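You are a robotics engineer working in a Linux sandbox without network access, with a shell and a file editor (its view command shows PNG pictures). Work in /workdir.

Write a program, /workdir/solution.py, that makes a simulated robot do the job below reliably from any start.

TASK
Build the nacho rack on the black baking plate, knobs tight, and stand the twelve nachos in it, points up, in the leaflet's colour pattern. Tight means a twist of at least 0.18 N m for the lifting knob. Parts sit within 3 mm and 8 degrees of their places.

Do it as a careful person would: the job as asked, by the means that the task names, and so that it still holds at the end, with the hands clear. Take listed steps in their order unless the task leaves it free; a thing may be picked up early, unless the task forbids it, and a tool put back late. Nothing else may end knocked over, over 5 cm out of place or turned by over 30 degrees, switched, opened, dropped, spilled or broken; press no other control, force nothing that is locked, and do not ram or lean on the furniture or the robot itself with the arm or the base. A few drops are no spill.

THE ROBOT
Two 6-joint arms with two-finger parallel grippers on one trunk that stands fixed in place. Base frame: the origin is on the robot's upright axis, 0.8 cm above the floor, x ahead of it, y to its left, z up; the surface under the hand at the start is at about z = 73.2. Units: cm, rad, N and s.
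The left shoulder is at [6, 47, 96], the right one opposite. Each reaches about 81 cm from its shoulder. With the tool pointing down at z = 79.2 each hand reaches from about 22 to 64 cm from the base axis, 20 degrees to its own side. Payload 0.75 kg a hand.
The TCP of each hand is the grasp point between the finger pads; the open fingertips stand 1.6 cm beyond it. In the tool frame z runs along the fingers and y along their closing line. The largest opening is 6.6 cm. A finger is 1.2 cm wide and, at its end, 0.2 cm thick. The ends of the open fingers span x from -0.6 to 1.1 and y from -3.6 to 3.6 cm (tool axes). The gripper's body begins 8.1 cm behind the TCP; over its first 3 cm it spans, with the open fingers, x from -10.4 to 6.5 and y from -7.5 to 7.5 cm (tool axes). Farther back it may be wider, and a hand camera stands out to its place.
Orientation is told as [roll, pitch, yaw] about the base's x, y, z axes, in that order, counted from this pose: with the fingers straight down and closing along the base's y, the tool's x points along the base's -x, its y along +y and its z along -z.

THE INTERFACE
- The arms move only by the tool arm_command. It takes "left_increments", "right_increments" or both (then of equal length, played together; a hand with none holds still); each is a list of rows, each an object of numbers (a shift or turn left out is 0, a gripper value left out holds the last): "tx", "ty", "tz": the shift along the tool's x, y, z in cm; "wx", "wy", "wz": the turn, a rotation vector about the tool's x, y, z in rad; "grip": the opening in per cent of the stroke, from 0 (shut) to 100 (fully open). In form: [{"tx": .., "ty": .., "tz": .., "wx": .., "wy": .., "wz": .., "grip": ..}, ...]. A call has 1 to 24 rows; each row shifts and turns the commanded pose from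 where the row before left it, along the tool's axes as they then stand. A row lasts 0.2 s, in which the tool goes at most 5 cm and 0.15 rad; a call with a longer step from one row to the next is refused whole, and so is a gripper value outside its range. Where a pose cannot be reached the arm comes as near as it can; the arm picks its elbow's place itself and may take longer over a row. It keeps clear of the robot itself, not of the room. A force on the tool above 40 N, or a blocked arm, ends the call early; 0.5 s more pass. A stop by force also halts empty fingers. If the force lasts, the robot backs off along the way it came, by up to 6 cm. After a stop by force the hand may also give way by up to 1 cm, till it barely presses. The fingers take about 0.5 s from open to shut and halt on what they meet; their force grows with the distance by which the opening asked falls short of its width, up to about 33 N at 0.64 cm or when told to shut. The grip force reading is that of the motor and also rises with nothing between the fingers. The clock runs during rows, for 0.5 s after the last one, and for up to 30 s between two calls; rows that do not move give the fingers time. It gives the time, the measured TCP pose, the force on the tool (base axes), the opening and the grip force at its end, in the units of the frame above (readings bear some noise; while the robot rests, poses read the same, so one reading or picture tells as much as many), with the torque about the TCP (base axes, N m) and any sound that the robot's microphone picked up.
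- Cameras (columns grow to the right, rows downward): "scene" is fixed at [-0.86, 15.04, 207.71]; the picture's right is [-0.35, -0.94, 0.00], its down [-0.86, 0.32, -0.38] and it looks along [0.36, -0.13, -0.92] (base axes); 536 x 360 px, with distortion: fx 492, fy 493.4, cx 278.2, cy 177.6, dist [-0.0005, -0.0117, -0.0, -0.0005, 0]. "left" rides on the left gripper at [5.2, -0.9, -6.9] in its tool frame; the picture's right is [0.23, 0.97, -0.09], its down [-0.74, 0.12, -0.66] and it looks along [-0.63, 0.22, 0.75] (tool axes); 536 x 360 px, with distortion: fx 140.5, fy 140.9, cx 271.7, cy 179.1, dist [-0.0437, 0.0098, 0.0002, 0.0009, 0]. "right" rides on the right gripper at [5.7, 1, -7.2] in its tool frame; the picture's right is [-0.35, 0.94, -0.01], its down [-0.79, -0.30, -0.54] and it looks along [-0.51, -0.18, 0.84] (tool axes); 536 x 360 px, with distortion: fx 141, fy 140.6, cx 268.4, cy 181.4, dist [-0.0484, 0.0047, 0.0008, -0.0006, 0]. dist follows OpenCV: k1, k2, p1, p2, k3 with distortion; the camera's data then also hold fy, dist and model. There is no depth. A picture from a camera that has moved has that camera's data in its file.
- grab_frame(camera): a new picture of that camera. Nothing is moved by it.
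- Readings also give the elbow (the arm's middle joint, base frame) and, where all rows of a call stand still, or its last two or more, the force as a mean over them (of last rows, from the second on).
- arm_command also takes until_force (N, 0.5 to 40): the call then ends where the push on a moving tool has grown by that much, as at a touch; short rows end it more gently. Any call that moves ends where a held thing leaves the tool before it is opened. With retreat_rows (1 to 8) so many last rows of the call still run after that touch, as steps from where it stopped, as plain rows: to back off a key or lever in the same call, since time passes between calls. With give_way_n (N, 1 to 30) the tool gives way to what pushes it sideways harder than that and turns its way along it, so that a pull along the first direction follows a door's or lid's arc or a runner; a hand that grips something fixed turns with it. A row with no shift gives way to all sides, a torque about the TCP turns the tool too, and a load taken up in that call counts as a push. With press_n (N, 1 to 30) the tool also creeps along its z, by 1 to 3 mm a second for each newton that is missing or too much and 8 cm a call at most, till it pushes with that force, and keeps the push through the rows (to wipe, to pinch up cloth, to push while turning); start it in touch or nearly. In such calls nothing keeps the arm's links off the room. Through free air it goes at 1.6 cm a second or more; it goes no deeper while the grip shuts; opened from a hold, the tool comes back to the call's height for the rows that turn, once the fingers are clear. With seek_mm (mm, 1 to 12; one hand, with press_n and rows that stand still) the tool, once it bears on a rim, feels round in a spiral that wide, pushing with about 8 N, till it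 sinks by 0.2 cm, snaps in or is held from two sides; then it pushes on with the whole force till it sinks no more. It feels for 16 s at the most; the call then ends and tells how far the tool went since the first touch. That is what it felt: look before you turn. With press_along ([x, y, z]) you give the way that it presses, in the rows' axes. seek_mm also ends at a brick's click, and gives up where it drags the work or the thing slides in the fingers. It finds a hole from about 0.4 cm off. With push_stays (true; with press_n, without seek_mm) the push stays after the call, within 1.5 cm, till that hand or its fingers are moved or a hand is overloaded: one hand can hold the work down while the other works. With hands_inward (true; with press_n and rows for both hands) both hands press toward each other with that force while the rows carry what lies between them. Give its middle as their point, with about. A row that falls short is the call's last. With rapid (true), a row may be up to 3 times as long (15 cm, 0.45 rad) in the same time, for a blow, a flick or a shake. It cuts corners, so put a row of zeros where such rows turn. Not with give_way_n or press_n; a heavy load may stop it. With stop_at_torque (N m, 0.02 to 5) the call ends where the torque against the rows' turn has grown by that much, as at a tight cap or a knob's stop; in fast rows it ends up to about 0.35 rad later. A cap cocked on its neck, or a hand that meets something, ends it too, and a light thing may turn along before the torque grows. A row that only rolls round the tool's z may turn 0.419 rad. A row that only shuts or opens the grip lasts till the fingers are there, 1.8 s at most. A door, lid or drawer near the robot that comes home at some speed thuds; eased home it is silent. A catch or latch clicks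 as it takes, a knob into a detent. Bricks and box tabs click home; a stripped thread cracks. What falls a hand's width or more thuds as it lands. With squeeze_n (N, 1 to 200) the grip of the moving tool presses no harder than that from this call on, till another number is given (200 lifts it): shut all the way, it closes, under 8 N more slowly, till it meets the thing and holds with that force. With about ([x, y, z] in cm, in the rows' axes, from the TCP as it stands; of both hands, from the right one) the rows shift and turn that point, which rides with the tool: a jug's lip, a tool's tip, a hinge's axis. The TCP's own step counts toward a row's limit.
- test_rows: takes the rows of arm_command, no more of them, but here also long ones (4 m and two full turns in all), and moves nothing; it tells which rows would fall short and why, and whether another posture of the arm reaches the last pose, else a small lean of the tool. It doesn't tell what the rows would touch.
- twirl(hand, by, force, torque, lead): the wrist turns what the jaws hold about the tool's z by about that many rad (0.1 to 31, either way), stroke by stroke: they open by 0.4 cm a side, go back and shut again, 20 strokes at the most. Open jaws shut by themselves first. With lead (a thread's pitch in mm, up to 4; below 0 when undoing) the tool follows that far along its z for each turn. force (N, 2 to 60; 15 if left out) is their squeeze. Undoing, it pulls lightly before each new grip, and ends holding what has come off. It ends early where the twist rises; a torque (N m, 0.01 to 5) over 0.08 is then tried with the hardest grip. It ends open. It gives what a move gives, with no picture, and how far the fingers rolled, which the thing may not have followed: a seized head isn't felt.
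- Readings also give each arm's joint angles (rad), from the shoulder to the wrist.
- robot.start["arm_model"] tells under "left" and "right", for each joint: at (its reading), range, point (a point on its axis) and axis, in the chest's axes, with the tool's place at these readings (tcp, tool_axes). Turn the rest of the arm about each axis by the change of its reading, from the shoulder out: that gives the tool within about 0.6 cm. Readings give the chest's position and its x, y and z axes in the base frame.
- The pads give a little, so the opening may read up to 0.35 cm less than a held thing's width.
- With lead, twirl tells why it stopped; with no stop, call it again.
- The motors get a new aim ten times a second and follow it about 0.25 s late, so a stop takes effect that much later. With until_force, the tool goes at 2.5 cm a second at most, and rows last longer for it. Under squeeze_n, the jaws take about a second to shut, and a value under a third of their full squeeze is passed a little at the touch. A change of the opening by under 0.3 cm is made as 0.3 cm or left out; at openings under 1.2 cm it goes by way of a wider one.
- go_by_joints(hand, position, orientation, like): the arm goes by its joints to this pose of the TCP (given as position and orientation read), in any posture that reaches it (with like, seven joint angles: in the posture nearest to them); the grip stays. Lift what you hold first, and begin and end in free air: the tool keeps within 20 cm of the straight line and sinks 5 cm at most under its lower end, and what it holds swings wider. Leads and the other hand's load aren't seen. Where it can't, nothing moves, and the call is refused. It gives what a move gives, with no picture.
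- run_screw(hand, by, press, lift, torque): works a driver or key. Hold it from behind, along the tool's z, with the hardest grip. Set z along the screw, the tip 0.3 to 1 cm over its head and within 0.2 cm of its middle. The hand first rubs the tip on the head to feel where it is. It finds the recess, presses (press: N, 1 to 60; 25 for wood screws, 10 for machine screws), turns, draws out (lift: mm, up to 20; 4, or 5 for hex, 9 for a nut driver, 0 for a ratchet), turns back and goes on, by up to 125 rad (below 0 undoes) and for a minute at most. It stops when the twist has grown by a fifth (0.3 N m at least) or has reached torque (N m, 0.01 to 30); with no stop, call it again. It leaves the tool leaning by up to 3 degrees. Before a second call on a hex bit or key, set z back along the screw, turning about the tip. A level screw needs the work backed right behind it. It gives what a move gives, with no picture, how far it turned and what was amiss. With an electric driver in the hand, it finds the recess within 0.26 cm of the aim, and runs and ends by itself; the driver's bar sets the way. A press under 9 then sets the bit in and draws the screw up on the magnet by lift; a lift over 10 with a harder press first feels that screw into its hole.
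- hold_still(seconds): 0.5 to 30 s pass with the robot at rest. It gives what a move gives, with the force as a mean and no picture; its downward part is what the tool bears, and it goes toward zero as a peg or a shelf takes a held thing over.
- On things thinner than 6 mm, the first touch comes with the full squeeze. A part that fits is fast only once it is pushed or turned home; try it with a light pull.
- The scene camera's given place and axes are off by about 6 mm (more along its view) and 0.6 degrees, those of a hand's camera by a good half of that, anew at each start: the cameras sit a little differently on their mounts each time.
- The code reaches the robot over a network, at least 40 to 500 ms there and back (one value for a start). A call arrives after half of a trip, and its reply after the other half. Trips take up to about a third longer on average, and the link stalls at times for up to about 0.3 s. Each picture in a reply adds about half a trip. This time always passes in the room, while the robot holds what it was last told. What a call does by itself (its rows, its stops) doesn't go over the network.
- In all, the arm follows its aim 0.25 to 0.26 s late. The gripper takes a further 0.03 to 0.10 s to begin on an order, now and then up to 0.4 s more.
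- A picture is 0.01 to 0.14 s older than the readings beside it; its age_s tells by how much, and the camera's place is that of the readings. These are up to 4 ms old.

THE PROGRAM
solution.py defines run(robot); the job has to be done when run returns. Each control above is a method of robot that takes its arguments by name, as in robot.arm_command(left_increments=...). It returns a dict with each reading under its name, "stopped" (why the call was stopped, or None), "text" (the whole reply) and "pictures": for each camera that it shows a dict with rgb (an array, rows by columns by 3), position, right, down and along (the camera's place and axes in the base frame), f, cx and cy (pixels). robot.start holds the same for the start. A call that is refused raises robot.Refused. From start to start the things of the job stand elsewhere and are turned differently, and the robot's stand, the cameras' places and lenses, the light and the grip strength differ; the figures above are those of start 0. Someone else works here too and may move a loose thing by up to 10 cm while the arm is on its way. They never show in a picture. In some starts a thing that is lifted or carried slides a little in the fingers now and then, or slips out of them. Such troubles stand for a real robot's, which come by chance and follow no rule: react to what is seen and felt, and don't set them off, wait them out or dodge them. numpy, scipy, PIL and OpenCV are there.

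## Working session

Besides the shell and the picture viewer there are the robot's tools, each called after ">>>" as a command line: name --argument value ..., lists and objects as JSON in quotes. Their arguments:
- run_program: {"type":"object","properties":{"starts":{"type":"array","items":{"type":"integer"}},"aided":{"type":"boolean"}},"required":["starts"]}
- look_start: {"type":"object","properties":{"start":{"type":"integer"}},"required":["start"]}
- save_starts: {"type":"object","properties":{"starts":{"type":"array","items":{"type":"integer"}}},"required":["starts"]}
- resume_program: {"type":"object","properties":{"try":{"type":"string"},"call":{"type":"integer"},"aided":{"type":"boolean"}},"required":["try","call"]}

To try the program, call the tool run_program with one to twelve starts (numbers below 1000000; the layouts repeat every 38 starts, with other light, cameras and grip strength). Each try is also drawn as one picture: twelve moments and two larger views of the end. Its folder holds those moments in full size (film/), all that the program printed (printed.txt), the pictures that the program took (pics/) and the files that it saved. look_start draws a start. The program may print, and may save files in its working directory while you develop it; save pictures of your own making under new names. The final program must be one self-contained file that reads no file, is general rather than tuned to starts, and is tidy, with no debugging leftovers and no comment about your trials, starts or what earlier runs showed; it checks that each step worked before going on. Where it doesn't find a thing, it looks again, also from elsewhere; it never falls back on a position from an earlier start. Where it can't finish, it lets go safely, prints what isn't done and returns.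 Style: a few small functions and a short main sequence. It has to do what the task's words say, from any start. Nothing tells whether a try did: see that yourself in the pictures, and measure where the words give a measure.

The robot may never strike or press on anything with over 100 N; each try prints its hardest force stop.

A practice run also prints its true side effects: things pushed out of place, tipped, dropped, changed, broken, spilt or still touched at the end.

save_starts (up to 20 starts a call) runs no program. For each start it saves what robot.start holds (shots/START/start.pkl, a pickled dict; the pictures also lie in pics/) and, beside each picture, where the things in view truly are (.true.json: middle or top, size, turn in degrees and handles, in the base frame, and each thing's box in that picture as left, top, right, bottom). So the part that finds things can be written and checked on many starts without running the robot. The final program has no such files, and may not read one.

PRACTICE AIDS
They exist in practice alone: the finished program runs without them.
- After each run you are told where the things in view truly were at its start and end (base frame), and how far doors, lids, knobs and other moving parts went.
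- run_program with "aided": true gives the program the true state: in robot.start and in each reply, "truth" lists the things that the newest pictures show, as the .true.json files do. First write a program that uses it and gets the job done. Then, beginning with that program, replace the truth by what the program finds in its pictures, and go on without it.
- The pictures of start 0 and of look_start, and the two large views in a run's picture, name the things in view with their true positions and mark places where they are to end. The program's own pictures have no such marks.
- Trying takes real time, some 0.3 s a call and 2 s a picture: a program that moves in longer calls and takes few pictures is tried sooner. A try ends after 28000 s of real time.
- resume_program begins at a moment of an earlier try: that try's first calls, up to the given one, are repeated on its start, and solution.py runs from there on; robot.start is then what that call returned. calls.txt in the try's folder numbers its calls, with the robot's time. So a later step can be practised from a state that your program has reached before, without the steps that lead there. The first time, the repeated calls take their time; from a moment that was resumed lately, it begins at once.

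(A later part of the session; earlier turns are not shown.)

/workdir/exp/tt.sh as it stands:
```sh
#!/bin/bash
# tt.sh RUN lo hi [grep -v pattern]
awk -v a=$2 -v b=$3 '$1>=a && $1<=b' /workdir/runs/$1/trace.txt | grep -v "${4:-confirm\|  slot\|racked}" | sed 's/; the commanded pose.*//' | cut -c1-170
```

>>> run_program --starts '[1,4,12,13,15,16,18,19,20,22,25,26]' --aided true

```text
start 1: the program ran to its end; ended at 1490 s after 984 calls; force stops 0; side effects: none; picture: runs/036_start1/film.png
truly, at the start (base frame, cm): baking plate middle [54.6, -0.2, 77.0], turned -81.0 degrees; slotted rail middle [28.5, 16.4, 75.6], turned -85.0 degrees; slotted rail middle [33.8, -11.1, 75.6], turned -97.0 degrees; slotted rail middle [36.2, 14.3, 75.6], turned 100.0 degrees; slotted rail middle [40.3, -9.9, 75.6], turned 82.0 degrees; clamp bar middle [41.1, 44.8, 75.2], turned -3.0 degrees; clamp bar middle [42.0, -27.7, 75.2], turned -75.0 degrees; spinach nacho middle [56.7, -27.1, 77.6], turned -87.0 degrees; spinach nacho middle [60.8, -26.8, 77.6], turned -87.0 degrees; spinach nacho middle [49.5, 28.7, 77.6], turned 98.0 degrees; spinach nacho middle [64.9, -26.6, 77.6], turned 93.0 degrees; beetroot nacho middle [50.5, 21.4, 77.6], turned 98.0 degrees; beetroot nacho middle [45.5, 28.1, 77.6], turned -82.0 degrees; beetroot nacho middle [46.5, 20.8, 77.6], turned 99.0 degrees; beetroot nacho middle [53.5, 29.3, 77.6], turned 99.0 degrees; corn nacho middle [64.4, -19.2, 77.6], turned 94.0 degrees
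truly, at the end (base frame, cm): baking plate middle [41.0, 2.7, 77.0], turned -82.0 degrees; slotted rail middle [35.1, 1.9, 76.4], turned -82.0 degrees; slotted rail middle [46.8, 3.6, 76.3], turned -82.0 degrees; slotted rail middle [42.9, 3.0, 76.4], turned 98.0 degrees; slotted rail middle [39.0, 2.5, 76.4], turned 98.0 degrees; clamp bar middle [39.6, 12.7, 77.6], turned -82.0 degrees; clamp bar middle [42.3, -7.3, 77.6], turned -83.0 degrees; spinach nacho middle [43.7, -3.0, 78.4], turned -82.0 degrees; spinach nacho middle [35.1, 1.9, 78.4], turned -82.0 degrees; spinach nacho middle [46.8, 3.5, 78.4], turned 97.0 degrees; spinach nacho middle [38.2, 8.3, 78.4], turned 98.0 degrees; beetroot nacho middle [42.9, 2.9, 78.4], turned 99.0 degrees; beetroot nacho middle [39.0, 2.6, 78.4], turned -82.0 degrees; beetroot nacho middle [46.0, 9.4, 78.4], turned 98.0 degrees; beetroot nacho middle [35.9, -4.0, 78.4], turned 98.0 degrees; corn nacho middle [34.3, 8.0, 78.4], turned 97.0 degrees
Trouble: the rail is not where it was
The rack is built and loaded.
calls 984 t 1490 cpu 47

start 4: the program ran to its end; ended at 1449 s after 1137 calls; force stops 0; side effects: none; picture: runs/036_start4/film.png
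truly, at the start (base frame, cm): baking plate middle [57.6, -0.5, 76.6], turned 102.0 degrees; slotted rail middle [29.6, 10.9, 75.1], turned 107.0 degrees; slotted rail middle [43.3, -1.0, 75.1], turned 104.0 degrees; slotted rail middle [36.4, 8.8, 75.1], turned -79.0 degrees; slotted rail middle [37.7, -19.0, 75.1], turned -75.0 degrees; clamp bar middle [47.1, 40.9, 74.7], turned -149.0 degrees; clamp bar middle [47.2, -37.0, 74.7], turned -66.0 degrees; spinach nacho middle [50.2, 27.0, 77.2], turned -92.0 degrees; spinach nacho middle [45.6, 19.5, 77.2], turned 88.0 degrees; spinach nacho middle [71.8, -22.3, 77.2], turned -106.0 degrees; spinach nacho middle [69.5, -29.7, 77.2], turned -106.0 degrees; beetroot nacho middle [49.9, 19.3, 77.2], turned 88.0 degrees; beetroot nacho middle [54.2, 19.1, 77.2], turned 88.0 degrees; beetroot nacho middle [63.5, -19.8, 77.2], turned 73.0 degrees; beetroot nacho middle [54.5, 26.9, 77.2], turned 87.0 degrees; corn nacho middle [67.7, -21.0, 77.2], turned -107.0 degrees
truly, at the end (base frame, cm): baking plate middle [38.6, -2.5, 76.6], turned 101.0 degrees; slotted rail middle [44.7, -1.4, 75.9], turned -79.0 degrees; slotted rail middle [36.6, -2.9, 75.9], turned 101.0 degrees; slotted rail middle [40.7, -2.2, 75.9], turned -79.0 degrees; slotted rail middle [32.6, -3.6, 75.9], turned -79.0 degrees; clamp bar middle [36.6, 7.9, 77.2], turned -79.0 degrees; clamp bar middle [40.5, -13.0, 77.2], turned -79.0 degrees; spinach nacho middle [32.6, -3.8, 78.1], turned -79.0 degrees; spinach nacho middle [35.4, 3.5, 78.1], turned 101.0 degrees; spinach nacho middle [41.8, -8.5, 78.1], turned 100.0 degrees; spinach nacho middle [44.7, -1.2, 78.1], turned -79.0 degrees; beetroot nacho middle [43.6, 4.9, 78.1], turned 101.0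 degrees; beetroot nacho middle [36.5, -2.9, 78.1], turned 101.0 degrees; beetroot nacho middle [40.7, -2.2, 78.1], turned 101.0 degrees; beetroot nacho middle [33.7, -9.9, 78.1], turned 101.0 degrees; corn nacho middle [31.4, 2.5, 78.1], turned -80.0 degrees
Trouble: stopped in row 13 (right hand): the held thing left the tool; the commanded pose is now the measured one
Trouble: stopped in row 15 (left hand): the held thing left the tool; the commanded pose is now the measured one
The rack is built and loaded.
calls 1137 t 1449 cpu 72

start 12: the program ran to its end; ended at 1402 s after 1049 calls; force stops 0; side effects: none; picture: runs/036_start12/film.png
truly, at the start (base frame, cm): baking plate middle [53.8, 7.4, 76.5], turned -100.0 degrees; slotted rail middle [32.3, 23.1, 75.2], turned -107.0 degrees; slotted rail middle [30.2, -1.2, 75.2], turned -103.0 degrees; slotted rail middle [37.6, 20.9, 75.2], turned -93.0 degrees; slotted rail middle [37.7, -1.9, 75.2], turned -89.0 degrees; clamp bar middle [39.8, 49.9, 74.8], turned -21.0 degrees; clamp bar middle [33.1, -16.5, 74.8], turned 87.0 degrees; spinach nacho middle [47.6, 29.9, 77.0], turned 56.0 degrees; spinach nacho middle [49.0, -14.0, 77.0], turned -113.0 degrees; spinach nacho middle [57.9, 31.3, 77.0], turned 56.0 degrees; spinach nacho middle [52.5, -15.5, 77.0], turned -113.0 degrees; beetroot nacho middle [50.8, 27.8, 77.0], turned 56.0 degrees; beetroot nacho middle [54.0, 25.6, 77.0], turned 56.0 degrees; beetroot nacho middle [56.0, -17.1, 77.0], turned -113.0 degrees; beetroot nacho middle [53.3, -23.4, 77.0], turned -113.0 degrees; corn nacho middle [46.2, -20.4, 77.0], turned 68.0 degrees
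truly, at the end (base frame, cm): baking plate middle [40.5, 4.1, 76.5], turned -110.0 degrees; slotted rail middle [38.9, 4.7, 75.8], turned -110.0 degrees; slotted rail middle [35.4, 5.9, 75.8], turned -110.0 degrees; slotted rail middle [42.2, 3.5, 75.8], turned -110.0 degrees; slotted rail middle [45.7, 2.1, 75.8], turned 70.0 degrees; clamp bar middle [43.8, 13.0, 77.0], turned -110.0 degrees; clamp bar middle [37.3, -4.9, 77.0], turned 69.0 degrees; spinach nacho middle [35.4, 6.0, 77.8], turned -109.0 degrees; spinach nacho middle [45.8, 2.2, 77.8], turned -110.0 degrees; spinach nacho middle [40.8, 10.1, 77.8], turned -110.0 degrees; spinach nacho middle [40.3, -1.9, 77.8], turned -110.0 degrees; beetroot nacho middle [47.6, 7.5, 77.8], turned -110.0 degrees; beetroot nacho middle [42.3, 3.5, 77.8], turned -110.0 degrees; beetroot nacho middle [38.9, 4.7, 77.8], turned -110.0 degrees; beetroot nacho middle [33.5, 0.5, 77.8], turned -110.0 degrees; corn nacho middle [43.7, -3.2, 77.8], turned 69.0 degrees
Trouble: the plate is not where it was
Trouble: the yellow nacho does not go into its place
The rack is built and loaded.
calls 1049 t 1402 cpu 49

start 13: the program ran to its end; ended at 1428 s after 1002 calls; force stops 0; side effects: none; picture: runs/036_start13/film.png
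truly, at the start (base frame, cm): baking plate middle [51.3, 0.7, 76.1], turned -98.0 degrees; slotted rail middle [29.5, 15.8, 74.8], turned -98.0 degrees; slotted rail middle [28.4, -8.5, 74.8], turned 99.0 degrees; slotted rail middle [36.2, 15.9, 74.8], turned -98.0 degrees; slotted rail middle [33.4, -13.1, 74.8], turned -83.0 degrees; clamp bar middle [33.8, 33.7, 74.4], turned -86.0 degrees; clamp bar middle [36.1, -28.1, 74.4], turned 101.0 degrees; spinach nacho middle [52.1, -19.2, 76.7], turned 83.0 degrees; spinach nacho middle [52.5, 31.4, 76.7], turned 117.0 degrees; spinach nacho middle [56.1, 33.2, 76.7], turned 117.0 degrees; spinach nacho middle [59.4, 26.9, 76.7], turned 117.0 degrees; beetroot nacho middle [52.3, 23.2, 76.7], turned -63.0 degrees; beetroot nacho middle [51.4, -26.3, 76.7], turned 83.0 degrees; beetroot nacho middle [47.4, -25.9, 76.7], turned 84.0 degrees; beetroot nacho middle [49.0, 29.6, 76.7], turned 118.0 degrees; corn nacho middle [56.0, -19.6, 76.7], turned 84.0 degrees
truly, at the end (base frame, cm): baking plate middle [39.7, 1.4, 76.1], turned -94.0 degrees; slotted rail middle [41.5, 1.3, 75.5], turned -94.0 degrees; slotted rail middle [34.1, 1.8, 75.5], turned 86.0 degrees; slotted rail middle [37.9, 1.6, 75.5], turned -94.0 degrees; slotted rail middle [45.4, 1.0, 75.5], turned -94.0 degrees; clamp bar middle [40.3, 11.2, 76.7], turned -94.0 degrees; clamp bar middle [39.1, -8.3, 76.7], turned 86.0 degrees; spinach nacho middle [41.1, -4.6, 77.5], turned 86.0 degrees; spinach nacho middle [38.3, 7.3, 77.5], turned 86.0 degrees; spinach nacho middle [34.1, 1.9, 77.5], turned 85.0 degrees; spinach nacho middle [45.5, 1.0, 77.5], turned 86.0 degrees; beetroot nacho middle [45.8, 7.0, 77.5], turned -94.0 degrees; beetroot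 nacho middle [33.7, -4.0, 77.5], turned 86.0 degrees; beetroot nacho middle [37.9, 1.7, 77.5], turned 86.0 degrees; beetroot nacho middle [41.6, 1.3, 77.5], turned 86.0 degrees; corn nacho middle [37.5, -4.3, 77.5], turned 86.0 degrees
Trouble: the knob is not in the right hand
The rack is built and loaded.
calls 1002 t 1428 cpu 44

start 15: the program ran to its end; ended at 2603 s after 1990 calls; force stops 0; side effects: nr chip6 is still touched; picture: runs/036_start15/film.png
truly, at the start (base frame, cm): baking plate middle [53.8, -2.9, 76.5], turned -82.0 degrees; slotted rail middle [35.5, 13.4, 75.1], turned -89.0 degrees; slotted rail middle [30.5, -11.3, 75.1], turned -97.0 degrees; slotted rail middle [44.4, 18.0, 75.1], turned -108.0 degrees; slotted rail middle [34.1, -14.9, 75.1], turned -100.0 degrees; clamp bar middle [52.1, 39.9, 74.7], turned 108.0 degrees; clamp bar middle [31.8, -34.6, 74.7], turned -111.0 degrees; spinach nacho middle [56.9, 24.8, 77.1], turned 94.0 degrees; spinach nacho middle [61.2, 25.0, 77.1], turned 94.0 degrees; spinach nacho middle [53.2, -28.0, 77.1], turned 71.0 degrees; spinach nacho middle [65.9, 17.7, 77.1], turned 94.0 degrees; beetroot nacho middle [61.7, 17.4, 77.1], turned 94.0 degrees; beetroot nacho middle [54.6, -36.7, 77.1], turned 71.0 degrees; beetroot nacho middle [57.4, 17.1, 77.1], turned 92.0 degrees; beetroot nacho middle [46.5, -33.8, 77.1], turned -110.0 degrees; corn nacho middle [57.2, -29.5, 77.1], turned 70.0 degrees
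truly, at the end (base frame, cm): baking plate middle [43.8, -0.9, 76.5], turned -84.0 degrees; slotted rail middle [37.8, -1.6, 75.8], turned -84.0 degrees; slotted rail middle [41.8, -1.1, 75.8], turned -84.0 degrees; slotted rail middle [49.9, -0.3, 75.8], turned -84.0 degrees; slotted rail middle [45.7, -0.8, 75.8], turned -84.0 degrees; clamp bar middle [42.6, 9.5, 77.1], turned 96.0 degrees; clamp bar middle [45.0, -11.3, 77.1], turned -84.0 degrees; spinach nacho middle [49.9, -0.5, 78.5], turned 96.0 degrees; spinach nacho middle [46.4, -7.2, 78.0], turned 96.0 degrees; spinach nacho middle [60.1, 19.4, 77.1], turned 84.0 degrees; beetroot nacho middle [55.8, 19.8, 77.1], turned 84.0 degrees; beetroot nacho middle [54.5, -36.6, 77.1], turned 72.0 degrees; beetroot nacho middle [49.2, 5.8, 78.0], turned 96.0 degrees; beetroot nacho middle [46.5, -33.8, 77.1], turned -110.0 degrees; corn nacho middle [57.1, -29.4, 77.1], turned 70.0 degrees; corn nacho middle [45.3, 5.4, 81.0], turned -84.0 degrees
Trouble: the knob is not where it was
EXC Cap()
calls 1990 t 2602 cpu 68

start 16: the program ran to its end; ended at 1901 s after 1312 calls; force stops 0; side effects: none; picture: runs/036_start16/film.png
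truly, at the start (base frame, cm): baking plate middle [50.7, 16.3, 76.4], turned -95.0 degrees; slotted rail middle [36.9, 18.3, 75.0], turned -83.0 degrees; slotted rail middle [30.7, -0.7, 75.0], turned -78.0 degrees; slotted rail middle [29.0, 24.9, 75.0], turned -66.0 degrees; slotted rail middle [35.1, 0.6, 75.0], turned -82.0 degrees; clamp bar middle [31.9, 45.4, 74.6], turned -157.0 degrees; clamp bar middle [40.9, -20.0, 74.6], turned 132.0 degrees; spinach nacho middle [54.9, -14.1, 77.0], turned 119.0 degrees; spinach nacho middle [58.5, -12.2, 77.0], turned 119.0 degrees; spinach nacho middle [46.5, 36.1, 77.0], turned 97.0 degrees; spinach nacho middle [55.0, -5.6, 77.0], turned 119.0 degrees; beetroot nacho middle [42.4, 35.5, 77.0], turned -82.0 degrees; beetroot nacho middle [51.4, -7.5, 77.0], turned -61.0 degrees; beetroot nacho middle [47.7, -9.5, 77.0], turned 118.0 degrees; beetroot nacho middle [45.4, 43.4, 77.0], turned -82.0 degrees; corn nacho middle [49.5, 44.0, 77.0], turned 98.0 degrees
truly, at the end (base frame, cm): baking plate middle [34.5, 9.8, 76.4], turned -102.0 degrees; slotted rail middle [36.4, 9.3, 75.7], turned -101.0 degrees; slotted rail middle [28.7, 10.9, 75.7], turned -101.0 degrees; slotted rail middle [32.6, 10.2, 75.7], turned -102.0 degrees; slotted rail middle [40.3, 8.5, 75.7], turned -102.0 degrees; clamp bar middle [36.6, 19.7, 77.0], turned -102.0 degrees; clamp bar middle [32.4, -0.2, 77.0], turned 78.0 degrees; spinach nacho middle [28.6, 10.8, 77.8], turned 79.0 degrees; spinach nacho middle [35.3, 3.5, 77.8], turned 79.0 degrees; spinach nacho middle [40.3, 8.4, 77.8], turned 78.0 degrees; spinach nacho middle [33.9, 16.0, 77.8], turned 78.0 degrees; beetroot nacho middle [41.5, 14.6, 77.8], turned -102.0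 degrees; beetroot nacho middle [32.7, 10.4, 77.8], turned -102.0 degrees; beetroot nacho middle [27.5, 5.1, 77.8], turned 79.0 degrees; beetroot nacho middle [36.4, 9.3, 77.8], turned -102.0 degrees; corn nacho middle [31.5, 4.1, 77.8], turned 78.0 degrees
Trouble: the rail is not where it was
Trouble: the rail does not go into its place
Trouble: the knob does not go into its place
The rack is built and loaded.
calls 1312 t 1901 cpu 61

start 18: the program ran to its end; ended at 1488 s after 1162 calls; force stops 0; side effects: none; picture: runs/036_start18/film.png
truly, at the start (base frame, cm): baking plate middle [53.7, -5.0, 76.6], turned -108.0 degrees; slotted rail middle [34.1, 14.0, 75.3], turned -105.0 degrees; slotted rail middle [32.8, -10.5, 75.3], turned -113.0 degrees; slotted rail middle [41.2, 12.0, 75.3], turned -92.0 degrees; slotted rail middle [39.1, -12.9, 75.3], turned -111.0 degrees; clamp bar middle [44.9, 35.2, 74.9], turned 14.0 degrees; clamp bar middle [35.7, -34.9, 74.9], turned 6.0 degrees; spinach nacho middle [60.6, 23.6, 77.2], turned 74.0 degrees; spinach nacho middle [64.4, 22.5, 77.2], turned 73.0 degrees; spinach nacho middle [62.4, 15.5, 77.2], turned -106.0 degrees; spinach nacho middle [49.4, -22.6, 77.2], turned -116.0 degrees; beetroot nacho middle [50.0, -30.9, 77.2], turned -116.0 degrees; beetroot nacho middle [66.3, 14.4, 77.2], turned 74.0 degrees; beetroot nacho middle [42.7, -27.5, 77.2], turned 65.0 degrees; beetroot nacho middle [58.5, 16.6, 77.2], turned -106.0 degrees; corn nacho middle [53.1, -24.3, 77.2], turned 65.0 degrees
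truly, at the end (base frame, cm): baking plate middle [41.1, 0.2, 76.6], turned -112.0 degrees; slotted rail middle [46.4, -1.9, 76.0], turned -111.0 degrees; slotted rail middle [39.3, 0.9, 76.0], turned -111.0 degrees; slotted rail middle [42.9, -0.6, 76.0], turned -111.0 degrees; slotted rail middle [35.7, 2.2, 76.0], turned -112.0 degrees; clamp bar middle [44.8, 9.4, 77.2], turned 69.0 degrees; clamp bar middle [37.5, -9.1, 77.2], turned -111.0 degrees; spinach nacho middle [35.8, 2.3, 78.0], turned -111.0 degrees; spinach nacho middle [41.4, 6.5, 78.0], turned -111.0 degrees; spinach nacho middle [40.7, -5.9, 78.0], turned 69.0 degrees; spinach nacho middle [46.3, -2.0, 78.0], turned -111.0 degrees; beetroot nacho middle [39.3, 0.8, 78.0], turned -111.0 degrees; beetroot nacho middle [33.5, -3.2, 78.0], turned 69.0 degrees; beetroot nacho middle [42.9, -0.6, 78.0], turned 68.0 degrees; beetroot nacho middle [48.6, 3.6, 78.0], turned 69.0 degrees; corn nacho middle [37.2, -4.6, 78.0], turned 69.0 degrees
Trouble: the rail is not where it was
Trouble: stopped in row 10 (left hand): the held thing left the tool; the commanded pose is now the measured one
Trouble: left hand out of reach, approached as far as the arm can
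The rack is built and loaded.
calls 1162 t 1488 cpu 54

start 19: the program ran to its end; ended at 1698 s after 1030 calls; force stops 0; side effects: none; picture: runs/036_start19/film.png
truly, at the start (base frame, cm): baking plate middle [52.1, 4.4, 76.8], turned -73.0 degrees; slotted rail middle [27.4, 12.4, 75.5], turned -84.0 degrees; slotted rail middle [53.1, -32.3, 75.5], turned -176.0 degrees; slotted rail middle [32.0, 15.1, 75.5], turned -81.0 degrees; slotted rail middle [36.8, 16.5, 75.5], turned -83.0 degrees; clamp bar middle [34.3, 39.5, 75.1], turned -88.0 degrees; clamp bar middle [30.5, -27.6, 75.1], turned -173.0 degrees; spinach nacho middle [50.3, 28.4, 77.4], turned 109.0 degrees; spinach nacho middle [56.9, -21.7, 77.4], turned -82.0 degrees; spinach nacho middle [46.6, 27.1, 77.4], turned -71.0 degrees; spinach nacho middle [52.2, -15.2, 77.4], turned 98.0 degrees; beetroot nacho middle [40.6, 32.4, 77.4], turned -70.0 degrees; beetroot nacho middle [58.3, -12.8, 76.9], turned 94.0 degrees; beetroot nacho middle [44.3, 33.7, 77.4], turned -71.0 degrees; beetroot nacho middle [53.0, -22.2, 77.4], turned 97.0 degrees; corn nacho middle [49.2, -22.7, 77.4], turned 97.0 degrees
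truly, at the end (base frame, cm): baking plate middle [40.4, 1.0, 76.8], turned -95.0 degrees; slotted rail middle [38.5, 1.2, 76.2], turned -96.0 degrees; slotted rail middle [34.9, 1.6, 76.2], turned -96.0 degrees; slotted rail middle [45.9, 0.4, 76.2], turned -95.0 degrees; slotted rail middle [42.3, 0.8, 76.2], turned -95.0 degrees; clamp bar middle [41.3, 10.6, 77.4], turned -95.0 degrees; clamp bar middle [39.4, -8.6, 77.4], turned 85.0 degrees; spinach nacho middle [34.9, 1.5, 78.2], turned 85.0 degrees; spinach nacho middle [41.7, -5.1, 78.2], turned -96.0 degrees; spinach nacho middle [39.0, 7.0, 78.2], turned -95.0 degrees; spinach nacho middle [46.0, 0.6, 78.2], turned 85.0 degrees; beetroot nacho middle [42.3, 0.6, 78.2], turned -95.0 degrees; beetroot nacho middle [46.4, 6.0, 78.2], turned 85.0 degrees; beetroot nacho middle [38.5, 1.2, 78.2], turned -95.0 degrees; beetroot nacho middle [34.3, -4.2, 78.2], turned 84.0 degrees; corn nacho middle [37.9, -4.6, 78.2], turned 84.0 degrees
Trouble: the knob is not where it was
The rack is built and loaded.
calls 1030 t 1698 cpu 57

start 20: the program ran to its end; ended at 1637 s after 1263 calls; force stops 0; side effects: none; picture: runs/036_start20/film.png
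truly, at the start (base frame, cm): baking plate middle [54.7, -1.4, 76.4], turned -87.0 degrees; slotted rail middle [33.1, 19.0, 75.1], turned -97.0 degrees; slotted rail middle [28.8, -9.2, 75.1], turned -97.0 degrees; slotted rail middle [39.9, 11.6, 75.1], turned -100.0 degrees; slotted rail middle [38.5, -13.0, 75.1], turned -103.0 degrees; clamp bar middle [52.7, 39.6, 74.7], turned 82.0 degrees; clamp bar middle [33.4, -32.4, 74.7], turned -26.0 degrees; spinach nacho middle [64.4, 28.5, 77.0], turned 67.0 degrees; spinach nacho middle [53.9, -27.9, 77.0], turned 79.0 degrees; spinach nacho middle [50.0, -27.2, 77.0], turned -101.0 degrees; spinach nacho middle [47.3, -19.4, 77.0], turned -101.0 degrees; beetroot nacho middle [55.2, -20.8, 77.0], turned -101.0 degrees; beetroot nacho middle [43.6, -26.7, 76.5], turned 83.0 degrees; beetroot nacho middle [61.5, 21.9, 77.0], turned -112.0 degrees; beetroot nacho middle [68.1, 26.9, 77.0], turned -112.0 degrees; corn nacho middle [57.8, 23.5, 77.0], turned -112.0 degrees
truly, at the end (base frame, cm): baking plate middle [42.0, -0.4, 76.4], turned -83.0 degrees; slotted rail middle [43.9, -0.2, 75.8], turned -83.0 degrees; slotted rail middle [40.1, -0.6, 75.8], turned -83.0 degrees; slotted rail middle [47.7, 0.3, 75.8], turned -83.0 degrees; slotted rail middle [36.3, -1.2, 75.8], turned -83.0 degrees; clamp bar middle [40.6, 9.5, 77.0], turned 97.0 degrees; clamp bar middle [43.2, -10.3, 77.0], turned -83.0 degrees; spinach nacho middle [47.7, 0.4, 77.8], turned -83.0 degrees; spinach nacho middle [39.3, 5.3, 77.8], turned 97.0 degrees; spinach nacho middle [36.3, -1.0, 77.8], turned -83.0 degrees; spinach nacho middle [44.7, -6.2, 77.8], turned -83.0 degrees; beetroot nacho middle [43.9, -0.4, 77.8], turned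 -83.0 degrees; beetroot nacho middle [46.9, 6.3, 77.8], turned -82.0 degrees; beetroot nacho middle [37.1, -7.1, 77.8], turned -83.0 degrees; beetroot nacho middle [40.1, -0.1, 76.8], turned -83.0 degrees; corn nacho middle [35.6, 4.6, 77.8], turned -82.0 degrees
Trouble: the red nacho does not go into its place
Trouble: left hand out of reach, approached as far as the arm can
The rack is built and loaded.
calls 1263 t 1636 cpu 67

start 22: the program ran to its end; ended at 2602 s after 1556 calls; force stops 0; side effects: none; picture: runs/036_start22/film.png
truly, at the start (base frame, cm): baking plate middle [56.7, 7.2, 76.5], turned -111.0 degrees; slotted rail middle [33.8, 21.3, 75.2], turned -92.0 degrees; slotted rail middle [28.8, -5.8, 75.2], turned -103.0 degrees; slotted rail middle [45.5, 34.4, 75.2], turned 116.0 degrees; slotted rail middle [39.9, -2.1, 75.2], turned -58.0 degrees; clamp bar middle [57.5, 46.3, 74.9], turned -84.0 degrees; clamp bar middle [36.3, -21.3, 74.9], turned 140.0 degrees; spinach nacho middle [62.3, 36.1, 77.0], turned 56.0 degrees; spinach nacho middle [65.0, 26.4, 77.0], turned -123.0 degrees; spinach nacho middle [52.0, -16.0, 77.0], turned 75.0 degrees; spinach nacho middle [65.5, 34.1, 77.0], turned -123.0 degrees; beetroot nacho middle [61.8, 28.5, 77.0], turned 57.0 degrees; beetroot nacho middle [68.6, 32.1, 77.0], turned 57.0 degrees; beetroot nacho middle [54.0, -23.4, 77.0], turned 76.0 degrees; beetroot nacho middle [48.4, -15.1, 77.0], turned -104.0 degrees; corn nacho middle [55.6, -16.9, 77.0], turned 75.0 degrees
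truly, at the end (base frame, cm): baking plate middle [38.6, 4.7, 76.5], turned -108.0 degrees; slotted rail middle [43.6, 3.0, 75.9], turned -108.0 degrees; slotted rail middle [36.9, 5.2, 75.9], turned -108.0 degrees; slotted rail middle [40.2, 4.1, 75.9], turned -108.0 degrees; slotted rail middle [33.6, 6.4, 75.9], turned -108.0 degrees; clamp bar middle [41.6, 13.4, 77.0], turned -108.0 degrees; clamp bar middle [35.8, -4.1, 77.0], turned 72.0 degrees; spinach nacho middle [37.6, 0.3, 77.1], turned 91.0 degrees; spinach nacho middle [38.6, -2.1, 78.4], turned 68.0 degrees; spinach nacho middle [43.7, 2.9, 77.8], turned 72.0 degrees; spinach nacho middle [38.7, 10.5, 77.8], turned 72.0 degrees; beetroot nacho middle [45.4, 8.2, 77.8], turned 71.0 degrees; beetroot nacho middle [31.5, 1.2, 77.8], turned -108.0 degrees; beetroot nacho middle [36.9, 5.1, 77.8], turned 72.0 degrees; beetroot nacho middle [40.0, 4.2, 77.8], turned -108.0 degrees; corn nacho middle [35.3, 11.7, 77.8], turned 72.0 degrees
Trouble: the knob is not where it was
Trouble: stopped in row 6 (left hand): the held thing left the tool; the commanded pose is now the measured one
Trouble: the plate is not where it was
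Trouble: the green nacho is not in the left hand
Trouble: the green nacho does not go into its place
Trouble: the green nacho is not in the left hand
EXC Cap()
calls 1556 t 2601 cpu 92

start 25: the program ran to its end; ended at 1872 s after 1235 calls; force stops 0; side effects: none; picture: runs/036_start25/film.png
truly, at the start (base frame, cm): baking plate middle [49.9, -5.2, 75.3], turned -82.0 degrees; slotted rail middle [29.6, 9.1, 73.9], turned -89.0 degrees; slotted rail middle [30.1, -20.0, 73.9], turned -97.0 degrees; slotted rail middle [35.0, 3.4, 73.9], turned -93.0 degrees; slotted rail middle [36.5, -20.7, 73.9], turned -98.0 degrees; clamp bar middle [39.3, 33.6, 73.4], turned -162.0 degrees; clamp bar middle [41.8, -44.6, 73.4], turned -99.0 degrees; spinach nacho middle [52.7, -34.7, 75.9], turned 92.0 degrees; spinach nacho middle [48.5, -35.0, 75.9], turned 94.0 degrees; spinach nacho middle [52.4, 16.0, 75.9], turned 74.0 degrees; spinach nacho middle [48.4, 17.2, 75.9], turned 74.0 degrees; beetroot nacho middle [54.6, 23.2, 75.9], turned -106.0 degrees; beetroot nacho middle [50.5, 24.4, 75.9], turned -108.0 degrees; beetroot nacho middle [58.6, 22.0, 75.9], turned -106.0 degrees; beetroot nacho middle [48.0, -27.5, 75.9], turned 94.0 degrees; corn nacho middle [52.2, -27.2, 75.9], turned 94.0 degrees
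truly, at the end (base frame, cm): baking plate middle [41.5, -4.9, 75.3], turned -85.0 degrees; slotted rail middle [43.4, -4.7, 74.6], turned -85.0 degrees; slotted rail middle [35.5, -5.4, 74.6], turned -85.0 degrees; slotted rail middle [47.5, -4.2, 74.6], turned 95.0 degrees; slotted rail middle [39.5, -5.1, 74.6], turned -85.0 degrees; clamp bar middle [40.6, 5.4, 75.8], turned -85.0 degrees; clamp bar middle [42.4, -15.1, 75.8], turned -85.0 degrees; spinach nacho middle [47.5, -4.1, 76.7], turned 95.0 degrees; spinach nacho middle [44.0, -10.7, 76.7], turned 95.0 degrees; spinach nacho middle [35.5, -5.4, 76.7], turned 95.0 degrees; spinach nacho middle [39.0, 1.0, 76.7], turned 95.0 degrees; beetroot nacho middle [46.9, 1.8, 76.7], turned -85.0 degrees; beetroot nacho middle [39.5, -5.0, 76.7], turned -85.0 degrees; beetroot nacho middle [36.2, -11.7, 76.7], turned -85.0 degrees; beetroot nacho middle [43.4, -4.6, 76.7], turned 95.0 degrees; corn nacho middle [40.0, -11.3, 76.7], turned 95.0 degrees
Trouble: stopped in row 7 (right hand): the held thing left the tool; the commanded pose is now the measured one
Trouble: the red nacho does not go into its place
Trouble: the green nacho does not go into its place
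The rack is built and loaded.
calls 1235 t 1872 cpu 60

start 26: the program ran to its end; ended at 1561 s after 1023 calls; force stops 0; side effects: none; picture: runs/036_start26/film.png
truly, at the start (base frame, cm): baking plate middle [58.6, 5.0, 76.7], turned -95.0 degrees; slotted rail middle [41.5, 42.1, 75.3], turned 74.0 degrees; slotted rail middle [32.3, -4.8, 75.3], turned -112.0 degrees; slotted rail middle [43.7, 25.3, 75.3], turned -103.0 degrees; slotted rail middle [42.3, 1.4, 75.3], turned -119.0 degrees; clamp bar middle [57.8, 47.1, 74.9], turned 43.0 degrees; clamp bar middle [38.2, -33.2, 74.9], turned 75.0 degrees; spinach nacho middle [53.0, -20.2, 77.3], turned 75.0 degrees; spinach nacho middle [65.0, 31.4, 77.3], turned 70.0 degrees; spinach nacho middle [58.3, 25.7, 77.3], turned 70.0 degrees; spinach nacho middle [48.9, -19.0, 77.3], turned 75.0 degrees; beetroot nacho middle [46.8, -26.4, 77.3], turned -105.0 degrees; beetroot nacho middle [66.3, 22.8, 77.3], turned 70.0 degrees; beetroot nacho middle [55.0, -28.7, 77.3], turned -107.0 degrees; beetroot nacho middle [57.0, -21.3, 77.3], turned -104.0 degrees; corn nacho middle [61.0, 32.9, 77.3], turned -110.0 degrees
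truly, at the end (base frame, cm): baking plate middle [38.8, 1.2, 76.7], turned -98.0 degrees; slotted rail middle [44.8, 0.4, 76.0], turned -98.0 degrees; slotted rail middle [40.8, 1.0, 76.0], turned -98.0 degrees; slotted rail middle [36.8, 1.5, 76.0], turned -98.0 degrees; slotted rail middle [32.8, 2.0, 76.0], turned -98.0 degrees; clamp bar middle [40.2, 11.6, 77.3], turned 83.0 degrees; clamp bar middle [37.4, -9.2, 77.3], turned 83.0 degrees; spinach nacho middle [40.0, -5.2, 78.2], turned 82.0 degrees; spinach nacho middle [37.7, 7.8, 78.2], turned -97.0 degrees; spinach nacho middle [44.8, 0.4, 78.2], turned 83.0 degrees; beetroot nacho middle [36.9, 1.7, 78.2], turned -98.0 degrees; beetroot nacho middle [45.6, 6.8, 78.2], turned 82.0 degrees; beetroot nacho middle [40.8, 0.9, 78.2], turned -97.0 degrees; corn nacho middle [41.6, 7.1, 78.2], turned 83.0 degrees; corn nacho middle [43.9, -5.8, 78.2], turned 83.0 degrees; corn nacho middle [33.6, 8.3, 78.2], turned -97.0 degrees
The rack is built and loaded.
calls 1023 t 1561 cpu 43
```

```bash
cd /workdir; python exp/chk.py 036 2>&1 | cut -c1-330
```

```text
036_start1 The rack is built and loaded. calls 984 t 1490 cpu 47 | nachos 9/9 off 0.16 0.13 z -0.1..-0.0 tilt [90, 90, 90]
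     finds 3 75 the rail is not where it was 
036_start4 The rack is built and loaded. calls 1137 t 1449 cpu 72 | nachos 9/9 off 0.16 0.17 z -0.1..-0.1 tilt [90, 90, 90]
     finds 3 173 stopped in row 13 (right hand): the held thing left the ; 300 stopped in row 15 (left hand): the held thing left the t 
036_start12 The rack is built and loaded. calls 1049 t 1402 cpu 49 | nachos 9/9 off 0.10 0.15 z -0.1..-0.1 tilt [90, 90, 90]
     finds 4 506 the plate is not where it was; 594 the yellow nacho does not go into its place 
036_start13 The rack is built and loaded. calls 1002 t 1428 cpu 44 | nachos 9/9 off 0.17 0.16 z -0.1..-0.1 tilt [90, 90, 90]
     finds 3 513 the knob is not in the right hand 
036_start15 EXC Cap() calls 1990 t 2602 cpu 68 | nachos 4/4 off 0.22 0.14 z -0.1..1.5 tilt [90, 90, 90]
     finds 2 1476 the knob is not where it was; 1990 t2602 Traceback (most recent call last): 
036_start16 The rack is built and loaded. calls 1312 t 1901 cpu 61 | nachos 9/9 off 0.23 0.16 z -0.1..-0.1 tilt [90, 90, 90]
     finds 5 159 the rail is not where it was; 361 the rail does not go into its place; 594 the knob does not go into its place 
036_start18 The rack is built and loaded. calls 1162 t 1488 cpu 54 | nachos 9/9 off 0.13 0.13 z -0.0..-0.0 tilt [90, 90, 90]
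     finds 4 99 the rail is not where it was; 197 stopped in row 10 (left hand): the held thing left the t; 661 left hand out of reach, approached as far as the arm can 
036_start19 The rack is built and loaded. calls 1030 t 1698 cpu 57 | nachos 10/10 off 0.21 0.13 z -0.1..-0.1 tilt [90, 90, 90]
     finds 3 329 the knob is not where it was 
036_start20 The rack is built and loaded. calls 1263 t 1636 cpu 67 | nachos 9/9 off 0.54 0.06 z -2.2..-0.1 tilt [90, 90, 90]
     finds 4 827 the red nacho does not go into its place; 890 left hand out of reach, approached as far as the arm can 
036_start22 EXC Cap() calls 1556 t 2601 cpu 92 | nachos 12/12 off 1.06 1.24 z -0.2..0.2 tilt [99, 100, 161]
     finds 7 62 the knob is not where it was; 263 stopped in row 6 (left hand): the held thing left the to; 807 the plate is not where it was; 891 the green nacho is not in the left hand; 1059 the green nacho does not go into its place; 1514 the green nacho is not in the left hand ...7
036_start25 The rack is built and loaded. calls 1235 t 1872 cpu 60 | nachos 9/9 off 0.22 0.12 z -0.1..-0.1 tilt [90, 90, 90]
     finds 6 210 stopped in row 7 (right hand): the held thing left the t; 648 the red nacho does not go into its place; 766 the green nacho does not go into its place 
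036_start26 The rack is built and loaded. calls 1023 t 1561 cpu 43 | nachos 9/9 off 0.24 0.12 z -0.1..-0.1 tilt [90, 90, 90]
     finds 2  
```

```bash
cd /workdir && grep "CARRY\|TROUBLE\|SLIDE\|FOUND" runs/036_start15/trace.txt | sed -n '14,36p' | cut -c1-150
```

```text
458 t617 CARRY bar [44.92 -10.98 77.10] to [44.97 -10.95 76.78] right 0.53 [-0.00 0.00 1.73] [0.00 0.00 -1.00]
493 t660 CARRY bar [44.95 -10.97 77.10] to [44.97 -10.96 76.79] right 0.45 [-0.00 0.00 1.73] [0.00 0.00 -1.00]
528 t698 CARRY bar [45.04 -10.91 77.06] to [44.98 -10.97 76.79] right 0.68 [-0.00 0.00 1.73] [0.00 0.00 -1.00]
570 t743 CARRY bar [45.02 -10.89 77.08] to [44.98 -10.96 76.80] right 0.66 [-0.00 0.00 1.73] [0.00 0.00 -1.00]
600 t779 CARRY bar [45.04 -10.88 77.08] to [45.00 -10.96 76.80] right 0.64 [-0.00 0.00 1.73] [0.00 0.00 -1.00]
637 t818 CARRY bar [45.05 -10.87 77.09] to [45.02 -10.91 76.80] right 0.69 [-0.00 0.00 1.73] [0.00 0.00 -1.00]
678 t862 CARRY bar [45.07 -10.83 77.09] to [45.03 -10.91 76.80] right 0.64 [-0.00 0.00 1.73] [0.00 0.00 -1.00]
710 t898 CARRY bar [45.09 -10.87 77.07] to [45.04 -10.91 76.80] right 0.57 [-0.00 0.00 1.73] [0.00 0.00 -1.00]
747 t941 CARRY bar [45.15 -10.86 77.09] to [45.08 -10.86 76.80] right 0.38 [-0.00 0.00 1.73] [0.00 0.00 -1.00]
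778 t974 CARRY bar [45.14 -10.83 77.11] to [45.08 -10.86 76.80] right 0.50 [-0.00 0.00 1.73] [0.00 0.00 -1.00]
813 t1012 CARRY bar [45.19 -10.85 77.09] to [45.12 -10.86 76.80] right 0.47 [-0.00 0.00 1.73] [0.00 0.00 -1.00]
857 t1064 CARRY bar [45.20 -10.75 77.06] to [45.14 -10.82 76.80] right 0.63 [-0.00 0.00 1.73] [0.00 0.00 -1.00]
893 t1103 CARRY bar [45.19 -10.76 77.08] to [45.15 -10.82 76.80] right 0.50 [-0.00 0.00 1.73] [0.00 0.00 -1.00]
926 t1139 CARRY bar [45.26 -10.76 77.10] to [45.19 -10.76 76.80] right 0.64 [-0.00 0.00 1.73] [0.00 0.00 -1.00]
965 t1182 CARRY bar [45.25 -10.72 77.12] to [45.20 -10.77 76.80] right 0.61 [-0.00 0.00 1.73] [0.00 0.00 -1.00]
1009 t1229 CARRY bar [45.25 -10.70 77.12] to [45.20 -10.77 76.80] right 0.69 [-0.00 0.00 1.73] [0.00 0.00 -1.00]
1040 t1269 CARRY bar [45.24 -10.77 77.11] to [45.22 -10.76 76.80] right 0.45 [-0.00 0.00 1.73] [0.00 0.00 -1.00]
1076 t1313 CARRY bar [45.24 -10.71 77.07] to [45.20 -10.76 76.80] right 0.68 [-0.00 0.00 1.73] [0.00 0.00 -1.00]
1111 t1357 CARRY bar [45.25 -10.69 77.10] to [45.22 -10.75 76.80] right 0.57 [-0.00 0.00 1.73] [0.00 0.00 -1.00]
1146 t1400 CARRY bar [45.22 -10.77 77.13] to [45.23 -10.77 76.80] right 0.58 [-0.00 0.00 1.73] [0.00 0.00 -1.00]
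1178 t1435 CARRY bar [45.30 -10.70 77.12] to [45.27 -10.78 76.80] right 0.66 [-0.00 0.00 1.73] [0.00 0.00 -1.00]
1212 t1477 CARRY bar [45.36 -10.74 77.09] to [45.32 -10.76 76.80] right 0.53 [-0.00 0.00 1.73] [0.00 0.00 -1.00]
1245 t1512 CARRY bar [45.38 -10.66 77.11] to [45.33 -10.65 76.80] right 0.49 [-0.00 0.00 1.73] [0.00 0.00 -1.00]
```

```bash
cd /workdir && cat exp/lg.py exp/hist.py | head -40; grep "CARRY\|TROUBLE\|SLIDE\|FOUND" runs/036_start15/trace.txt | sed -n '1,13p;37,60p' | cut -c1-90; exp/tt.sh 036_start15 475 493 | head -30
```

```text
# lg.py RUN lo hi [names] : calls, with truth of things whose name contains one of names
import sys,pickle,numpy as np
np.set_printoptions(precision=2,suppress=True,linewidth=200)
D=pickle.load(open(f'/workdir/runs/{sys.argv[1]}/log.pkl','rb')); names=sys.argv[4:]; last={}
for i in range(int(sys.argv[2]),int(sys.argv[3])+1):
    n,kw,r=D['log'][i-1]; s='%d t%.0f %s '%(i,r.get('time_s',0),n[:4])
    for h in ('left','right'):
        if h+'_increments' in kw:
            rows=kw[h+'_increments']; s+='%s n%d %s pos%s f%s w%.2f g%.0f '%(h[0],len(rows),'grip%.0f'%rows[0]['grip'] if 'grip' in rows[0] else '',np.array(r[h+'_position']),np.array(r[h+'_ft_force']),r[h+'_width'],r[h+'_gripper_force'])
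    s+=str({k:v for k,v in kw.items() if 'incr' not in k and k!='press_along'} or '')+' '+str(r.get('stopped') or '')[:60]+' '.join(l for l in r.get('text','').split('\n') if 'sound' in l.lower() or 'hear' in l.lower())
    print(s)
    for t in r.get('truth') or []:
        key=(t['name'],tuple(np.round(t['centre'],1)))
        if any(x in t['name'] for x in names) and key not in last: last[key]=1; print('      ',t['name'],t['centre'],t['yaw'],t['size'],t['foot_top_z'])
# hist.py RUN name x y [r]: truth history of a thing near a spot
import pickle,sys,numpy as np
run,name=sys.argv[1:3]; x,y,*r0=map(float,sys.argv[3:]); L=pickle.load(open(f'/workdir/runs/{run}/log.pkl','rb'))['log']; out=[]
for i,(n,k,r) in enumerate(L):
    for t in r.get('truth') or []:
        if name in t['name'] and np.hypot(t['centre'][0]-x,t['centre'][1]-y)<(r0 or [1.5])[0]:
            key=(*t['centre'],t['tilt'],t['yaw'])
            if out and out[-1][0]==key and i+1-out[-1][2]<60: out[-1][2]=i+1
            else: out.append([key,i+1,i+1])
for o in out[:40]: print(*o)
48 t78 FOUND (1 2 4 2 2 4 4 4) 1.07 0
48 t78 CARRY rail [44.11 18.42 74.22] to [40.00 28.00 74.22] left 0.60 [0.00 -0.00 2.03] [
73 t117 CARRY rail [34.07 -14.62 74.24] to [56.00 -44.00 74.24] right 0.86 [-0.00 0.00 2.0
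101 t154 CARRY rail [35.19 13.73 74.23] to [54.00 34.00 74.23] left 0.46 [-0.00 0.00 2.03]
160 t232 CARRY rail [54.12 33.93 74.25] to [37.38 -1.19 75.00] left 0.16 [-3.00 0.00 2.03]
192 t274 CARRY rail [30.38 -11.04 74.25] to [41.48 -0.75 75.00] right 0.18 [-3.00 0.00 2.0
223 t320 CARRY rail [56.15 -43.98 74.25] to [45.54 -0.19 74.99] right 0.32 [-2.91 0.00 2.1
254 t361 CARRY rail [40.29 28.02 74.26] to [49.49 0.35 75.01] left 0.81 [2.91 -0.00 2.15] 
281 t400 CARRY bar [51.63 40.38 74.28] to [42.06 9.91 76.73] left 0.20 [-0.00 0.00 1.73] [
316 t445 CARRY bar [31.93 -34.29 74.29] to [44.95 -10.91 76.74] right 0.20 [-0.00 0.00 1.7
351 t489 CARRY bar [44.99 -10.90 77.02] to [44.93 -10.96 76.77] right 0.54 [-0.00 0.00 1.7
392 t536 CARRY bar [44.97 -10.89 77.04] to [44.92 -10.95 76.77] right 0.65 [-0.00 0.00 1.7
423 t572 CARRY bar [44.99 -10.87 77.04] to [44.94 -10.94 76.78] right 0.61 [-0.00 0.00 1.7
1274 t1550 CARRY bar [45.36 -10.76 77.09] to [45.31 -10.75 76.81] right 0.73 [-0.00 0.00 1
1302 t1584 CARRY bar [45.37 -10.69 77.10] to [45.33 -10.73 76.80] right 0.71 [-0.00 0.00 1
1332 t1622 CARRY bar [45.29 -10.71 77.13] to [45.37 -10.66 76.81] right 0.56 [-0.00 0.00 1
1367 t1659 CARRY bar [45.43 -10.55 77.07] to [45.38 -10.62 76.81] right 0.56 [-0.00 0.00 1
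1400 t1701 CARRY bar [45.34 -10.66 77.10] to [45.39 -10.63 76.81] right 0.52 [-0.00 0.00 1
1433 t1741 CARRY bar [45.41 -10.57 77.12] to [45.38 -10.60 76.81] right 0.53 [-0.00 0.00 1
1473 t1792 CARRY knob [39.83 -40.84 74.36] to [45.42 -10.62 77.66] right 0.15 [-0.00 -0.00
1476 t1797 TROUBLE the knob is not where it was
1524 t1875 FOUND (1 2 4 2 1 4 4 4) 1.06 0
1536 t1903 CARRY knob [31.90 -39.01 75.01] to [30.00 -10.00 74.37] right 5.09 [-0.00 -0.27
1565 t1945 CARRY knob [30.28 -9.91 74.36] to [45.47 -10.56 77.66] right 0.14 [-0.00 0.00 2
1663 t2120 CARRY knob [73.57 29.10 74.37] to [44.00 18.00 74.37] left 5.56 [-0.22 -0.38 2.
1691 t2159 CARRY knob [44.09 18.03 74.38] to [42.26 9.86 77.68] left 0.14 [0.00 -0.00 2.33
1778 t2306 SLIDE [60.99 21.79 74.37] [56.49 23.79 74.37] 0.00 0.33 [-0.84 -0.50 0.22 0.33 
1791 t2325 CARRY red nacho [53.48 19.26 74.91] to [48.83 6.47 75.87] left 0.38 [0.09 0.00 
1828 t2368 SLIDE [57.79 23.12 74.38] [56.29 25.12 74.38] -0.00 0.35 [-0.84 -0.50 0.22 0.33
1841 t2386 CARRY yellow nacho [49.38 -26.02 74.91] to [50.44 -5.99 75.86] right 0.49 [0.09
1871 t2425 SLIDE [57.24 24.39 74.37] [55.74 24.39 74.37] 0.00 0.38 [-0.84 -0.50 0.22 0.33 
1885 t2447 CARRY green nacho [56.24 28.09 74.91] to [49.64 0.33 75.86] left 1.15 [-0.09 0.
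1920 t2496 CARRY green nacho [53.42 -27.43 74.90] to [46.45 -6.53 75.86] right 0.21 [-0.00
1964 t2566 CARRY yellow nacho [60.61 28.15 74.90] to [44.87 6.01 75.86] left 0.41 [-0.00 0
476 t636   see bar (69 0.84 0.64 1.40)
476 t636   see plate (264 0.33 0.75 1.94)
476 t636 close 0.98 0.12 [-0.12 0.00 0.00 -0.50 0.64 -0.07] [-5.00 -4.40 0.80]
477 t638 close 0.68 0.14 [-0.14 -0.04 0.00 -0.52 0.67 0.04] [-5.20 -4.70 1.10]
478 t639 close 0.40 0.21 [-0.20 -0.08 0.00 -0.63 0.67 0.05] [-2.40 -2.10 1.50]
479 t640 close 0.07 0.09 [-0.03 -0.08 0.00 -0.47 0.15 0.11] [-3.40 -4.10 -0.10]
480 t641 close -0.05 0.09 [0.08 0.01 0.00 -0.24 -0.14 0.10] [-3.80 -3.70 0.10]
481 t642 close -0.16 0.05 [0.03 0.03 0.00 -0.02 -0.21 0.09] [-5.60 -4.50 0.80]
481 t642 lower 2.17 [0.03 0.03 0.00 -0.02 -0.21 0.09] [-5.60 -4.50 0.80]
482 t643 lower 1.89 [-0.05 -0.05 0.00 -0.12 0.03 -0.05] [-5.70 -4.60 0.60]
483 t644 lower 1.70 [-0.05 -0.08 0.00 -0.12 0.03 -0.04] [-3.90 -4.80 2.80]
484 t645 lower 1.52 [-0.08 -0.07 0.00 -0.12 0.03 -0.15] [-5.50 -4.50 3.50]
485 t646 lower 1.01 [-0.08 -0.08 -0.00 0.07 0.03 -0.13] [-3.50 -3.90 4.00]
486 t647 lower 0.98 [-0.10 -0.10 0.00 0.07 0.15 -0.24] [-7.40 -5.70 10.00]
487 t654 !! stopped in row 3 (right hand): it sank and bears again, or is held from two sides
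487 t654 seek stopped in row 3 (right hand): it sank and bears again, or is held from two sides
488 t654   see bar (63 0.77 0.69 1.39)
488 t654   see plate (151 0.19 0.77 2.93)
488 t654 lower 0.09 [0.10 0.08 -0.00 0.31 0.49 -0.06] [-3.80 -2.80 -0.40]
489 t656 lower 0.08 [0.10 0.05 -0.00 0.21 0.57 0.01] [-3.50 -3.70 0.50]
493 t660   see bar (74 0.90 0.78 5.75)
493 t660   see plate (296 0.37 0.82 3.72)
493 t660 left 0.40 [-0.02 -0.01 0.31 -1.88 0.67 -0.20]
493 t660 CARRY bar [44.95 -10.97 77.10] to [44.97 -10.96 76.79] right 0.45 [-0.00 0.00 1.73] [0.00 0.00 -1.00]
```

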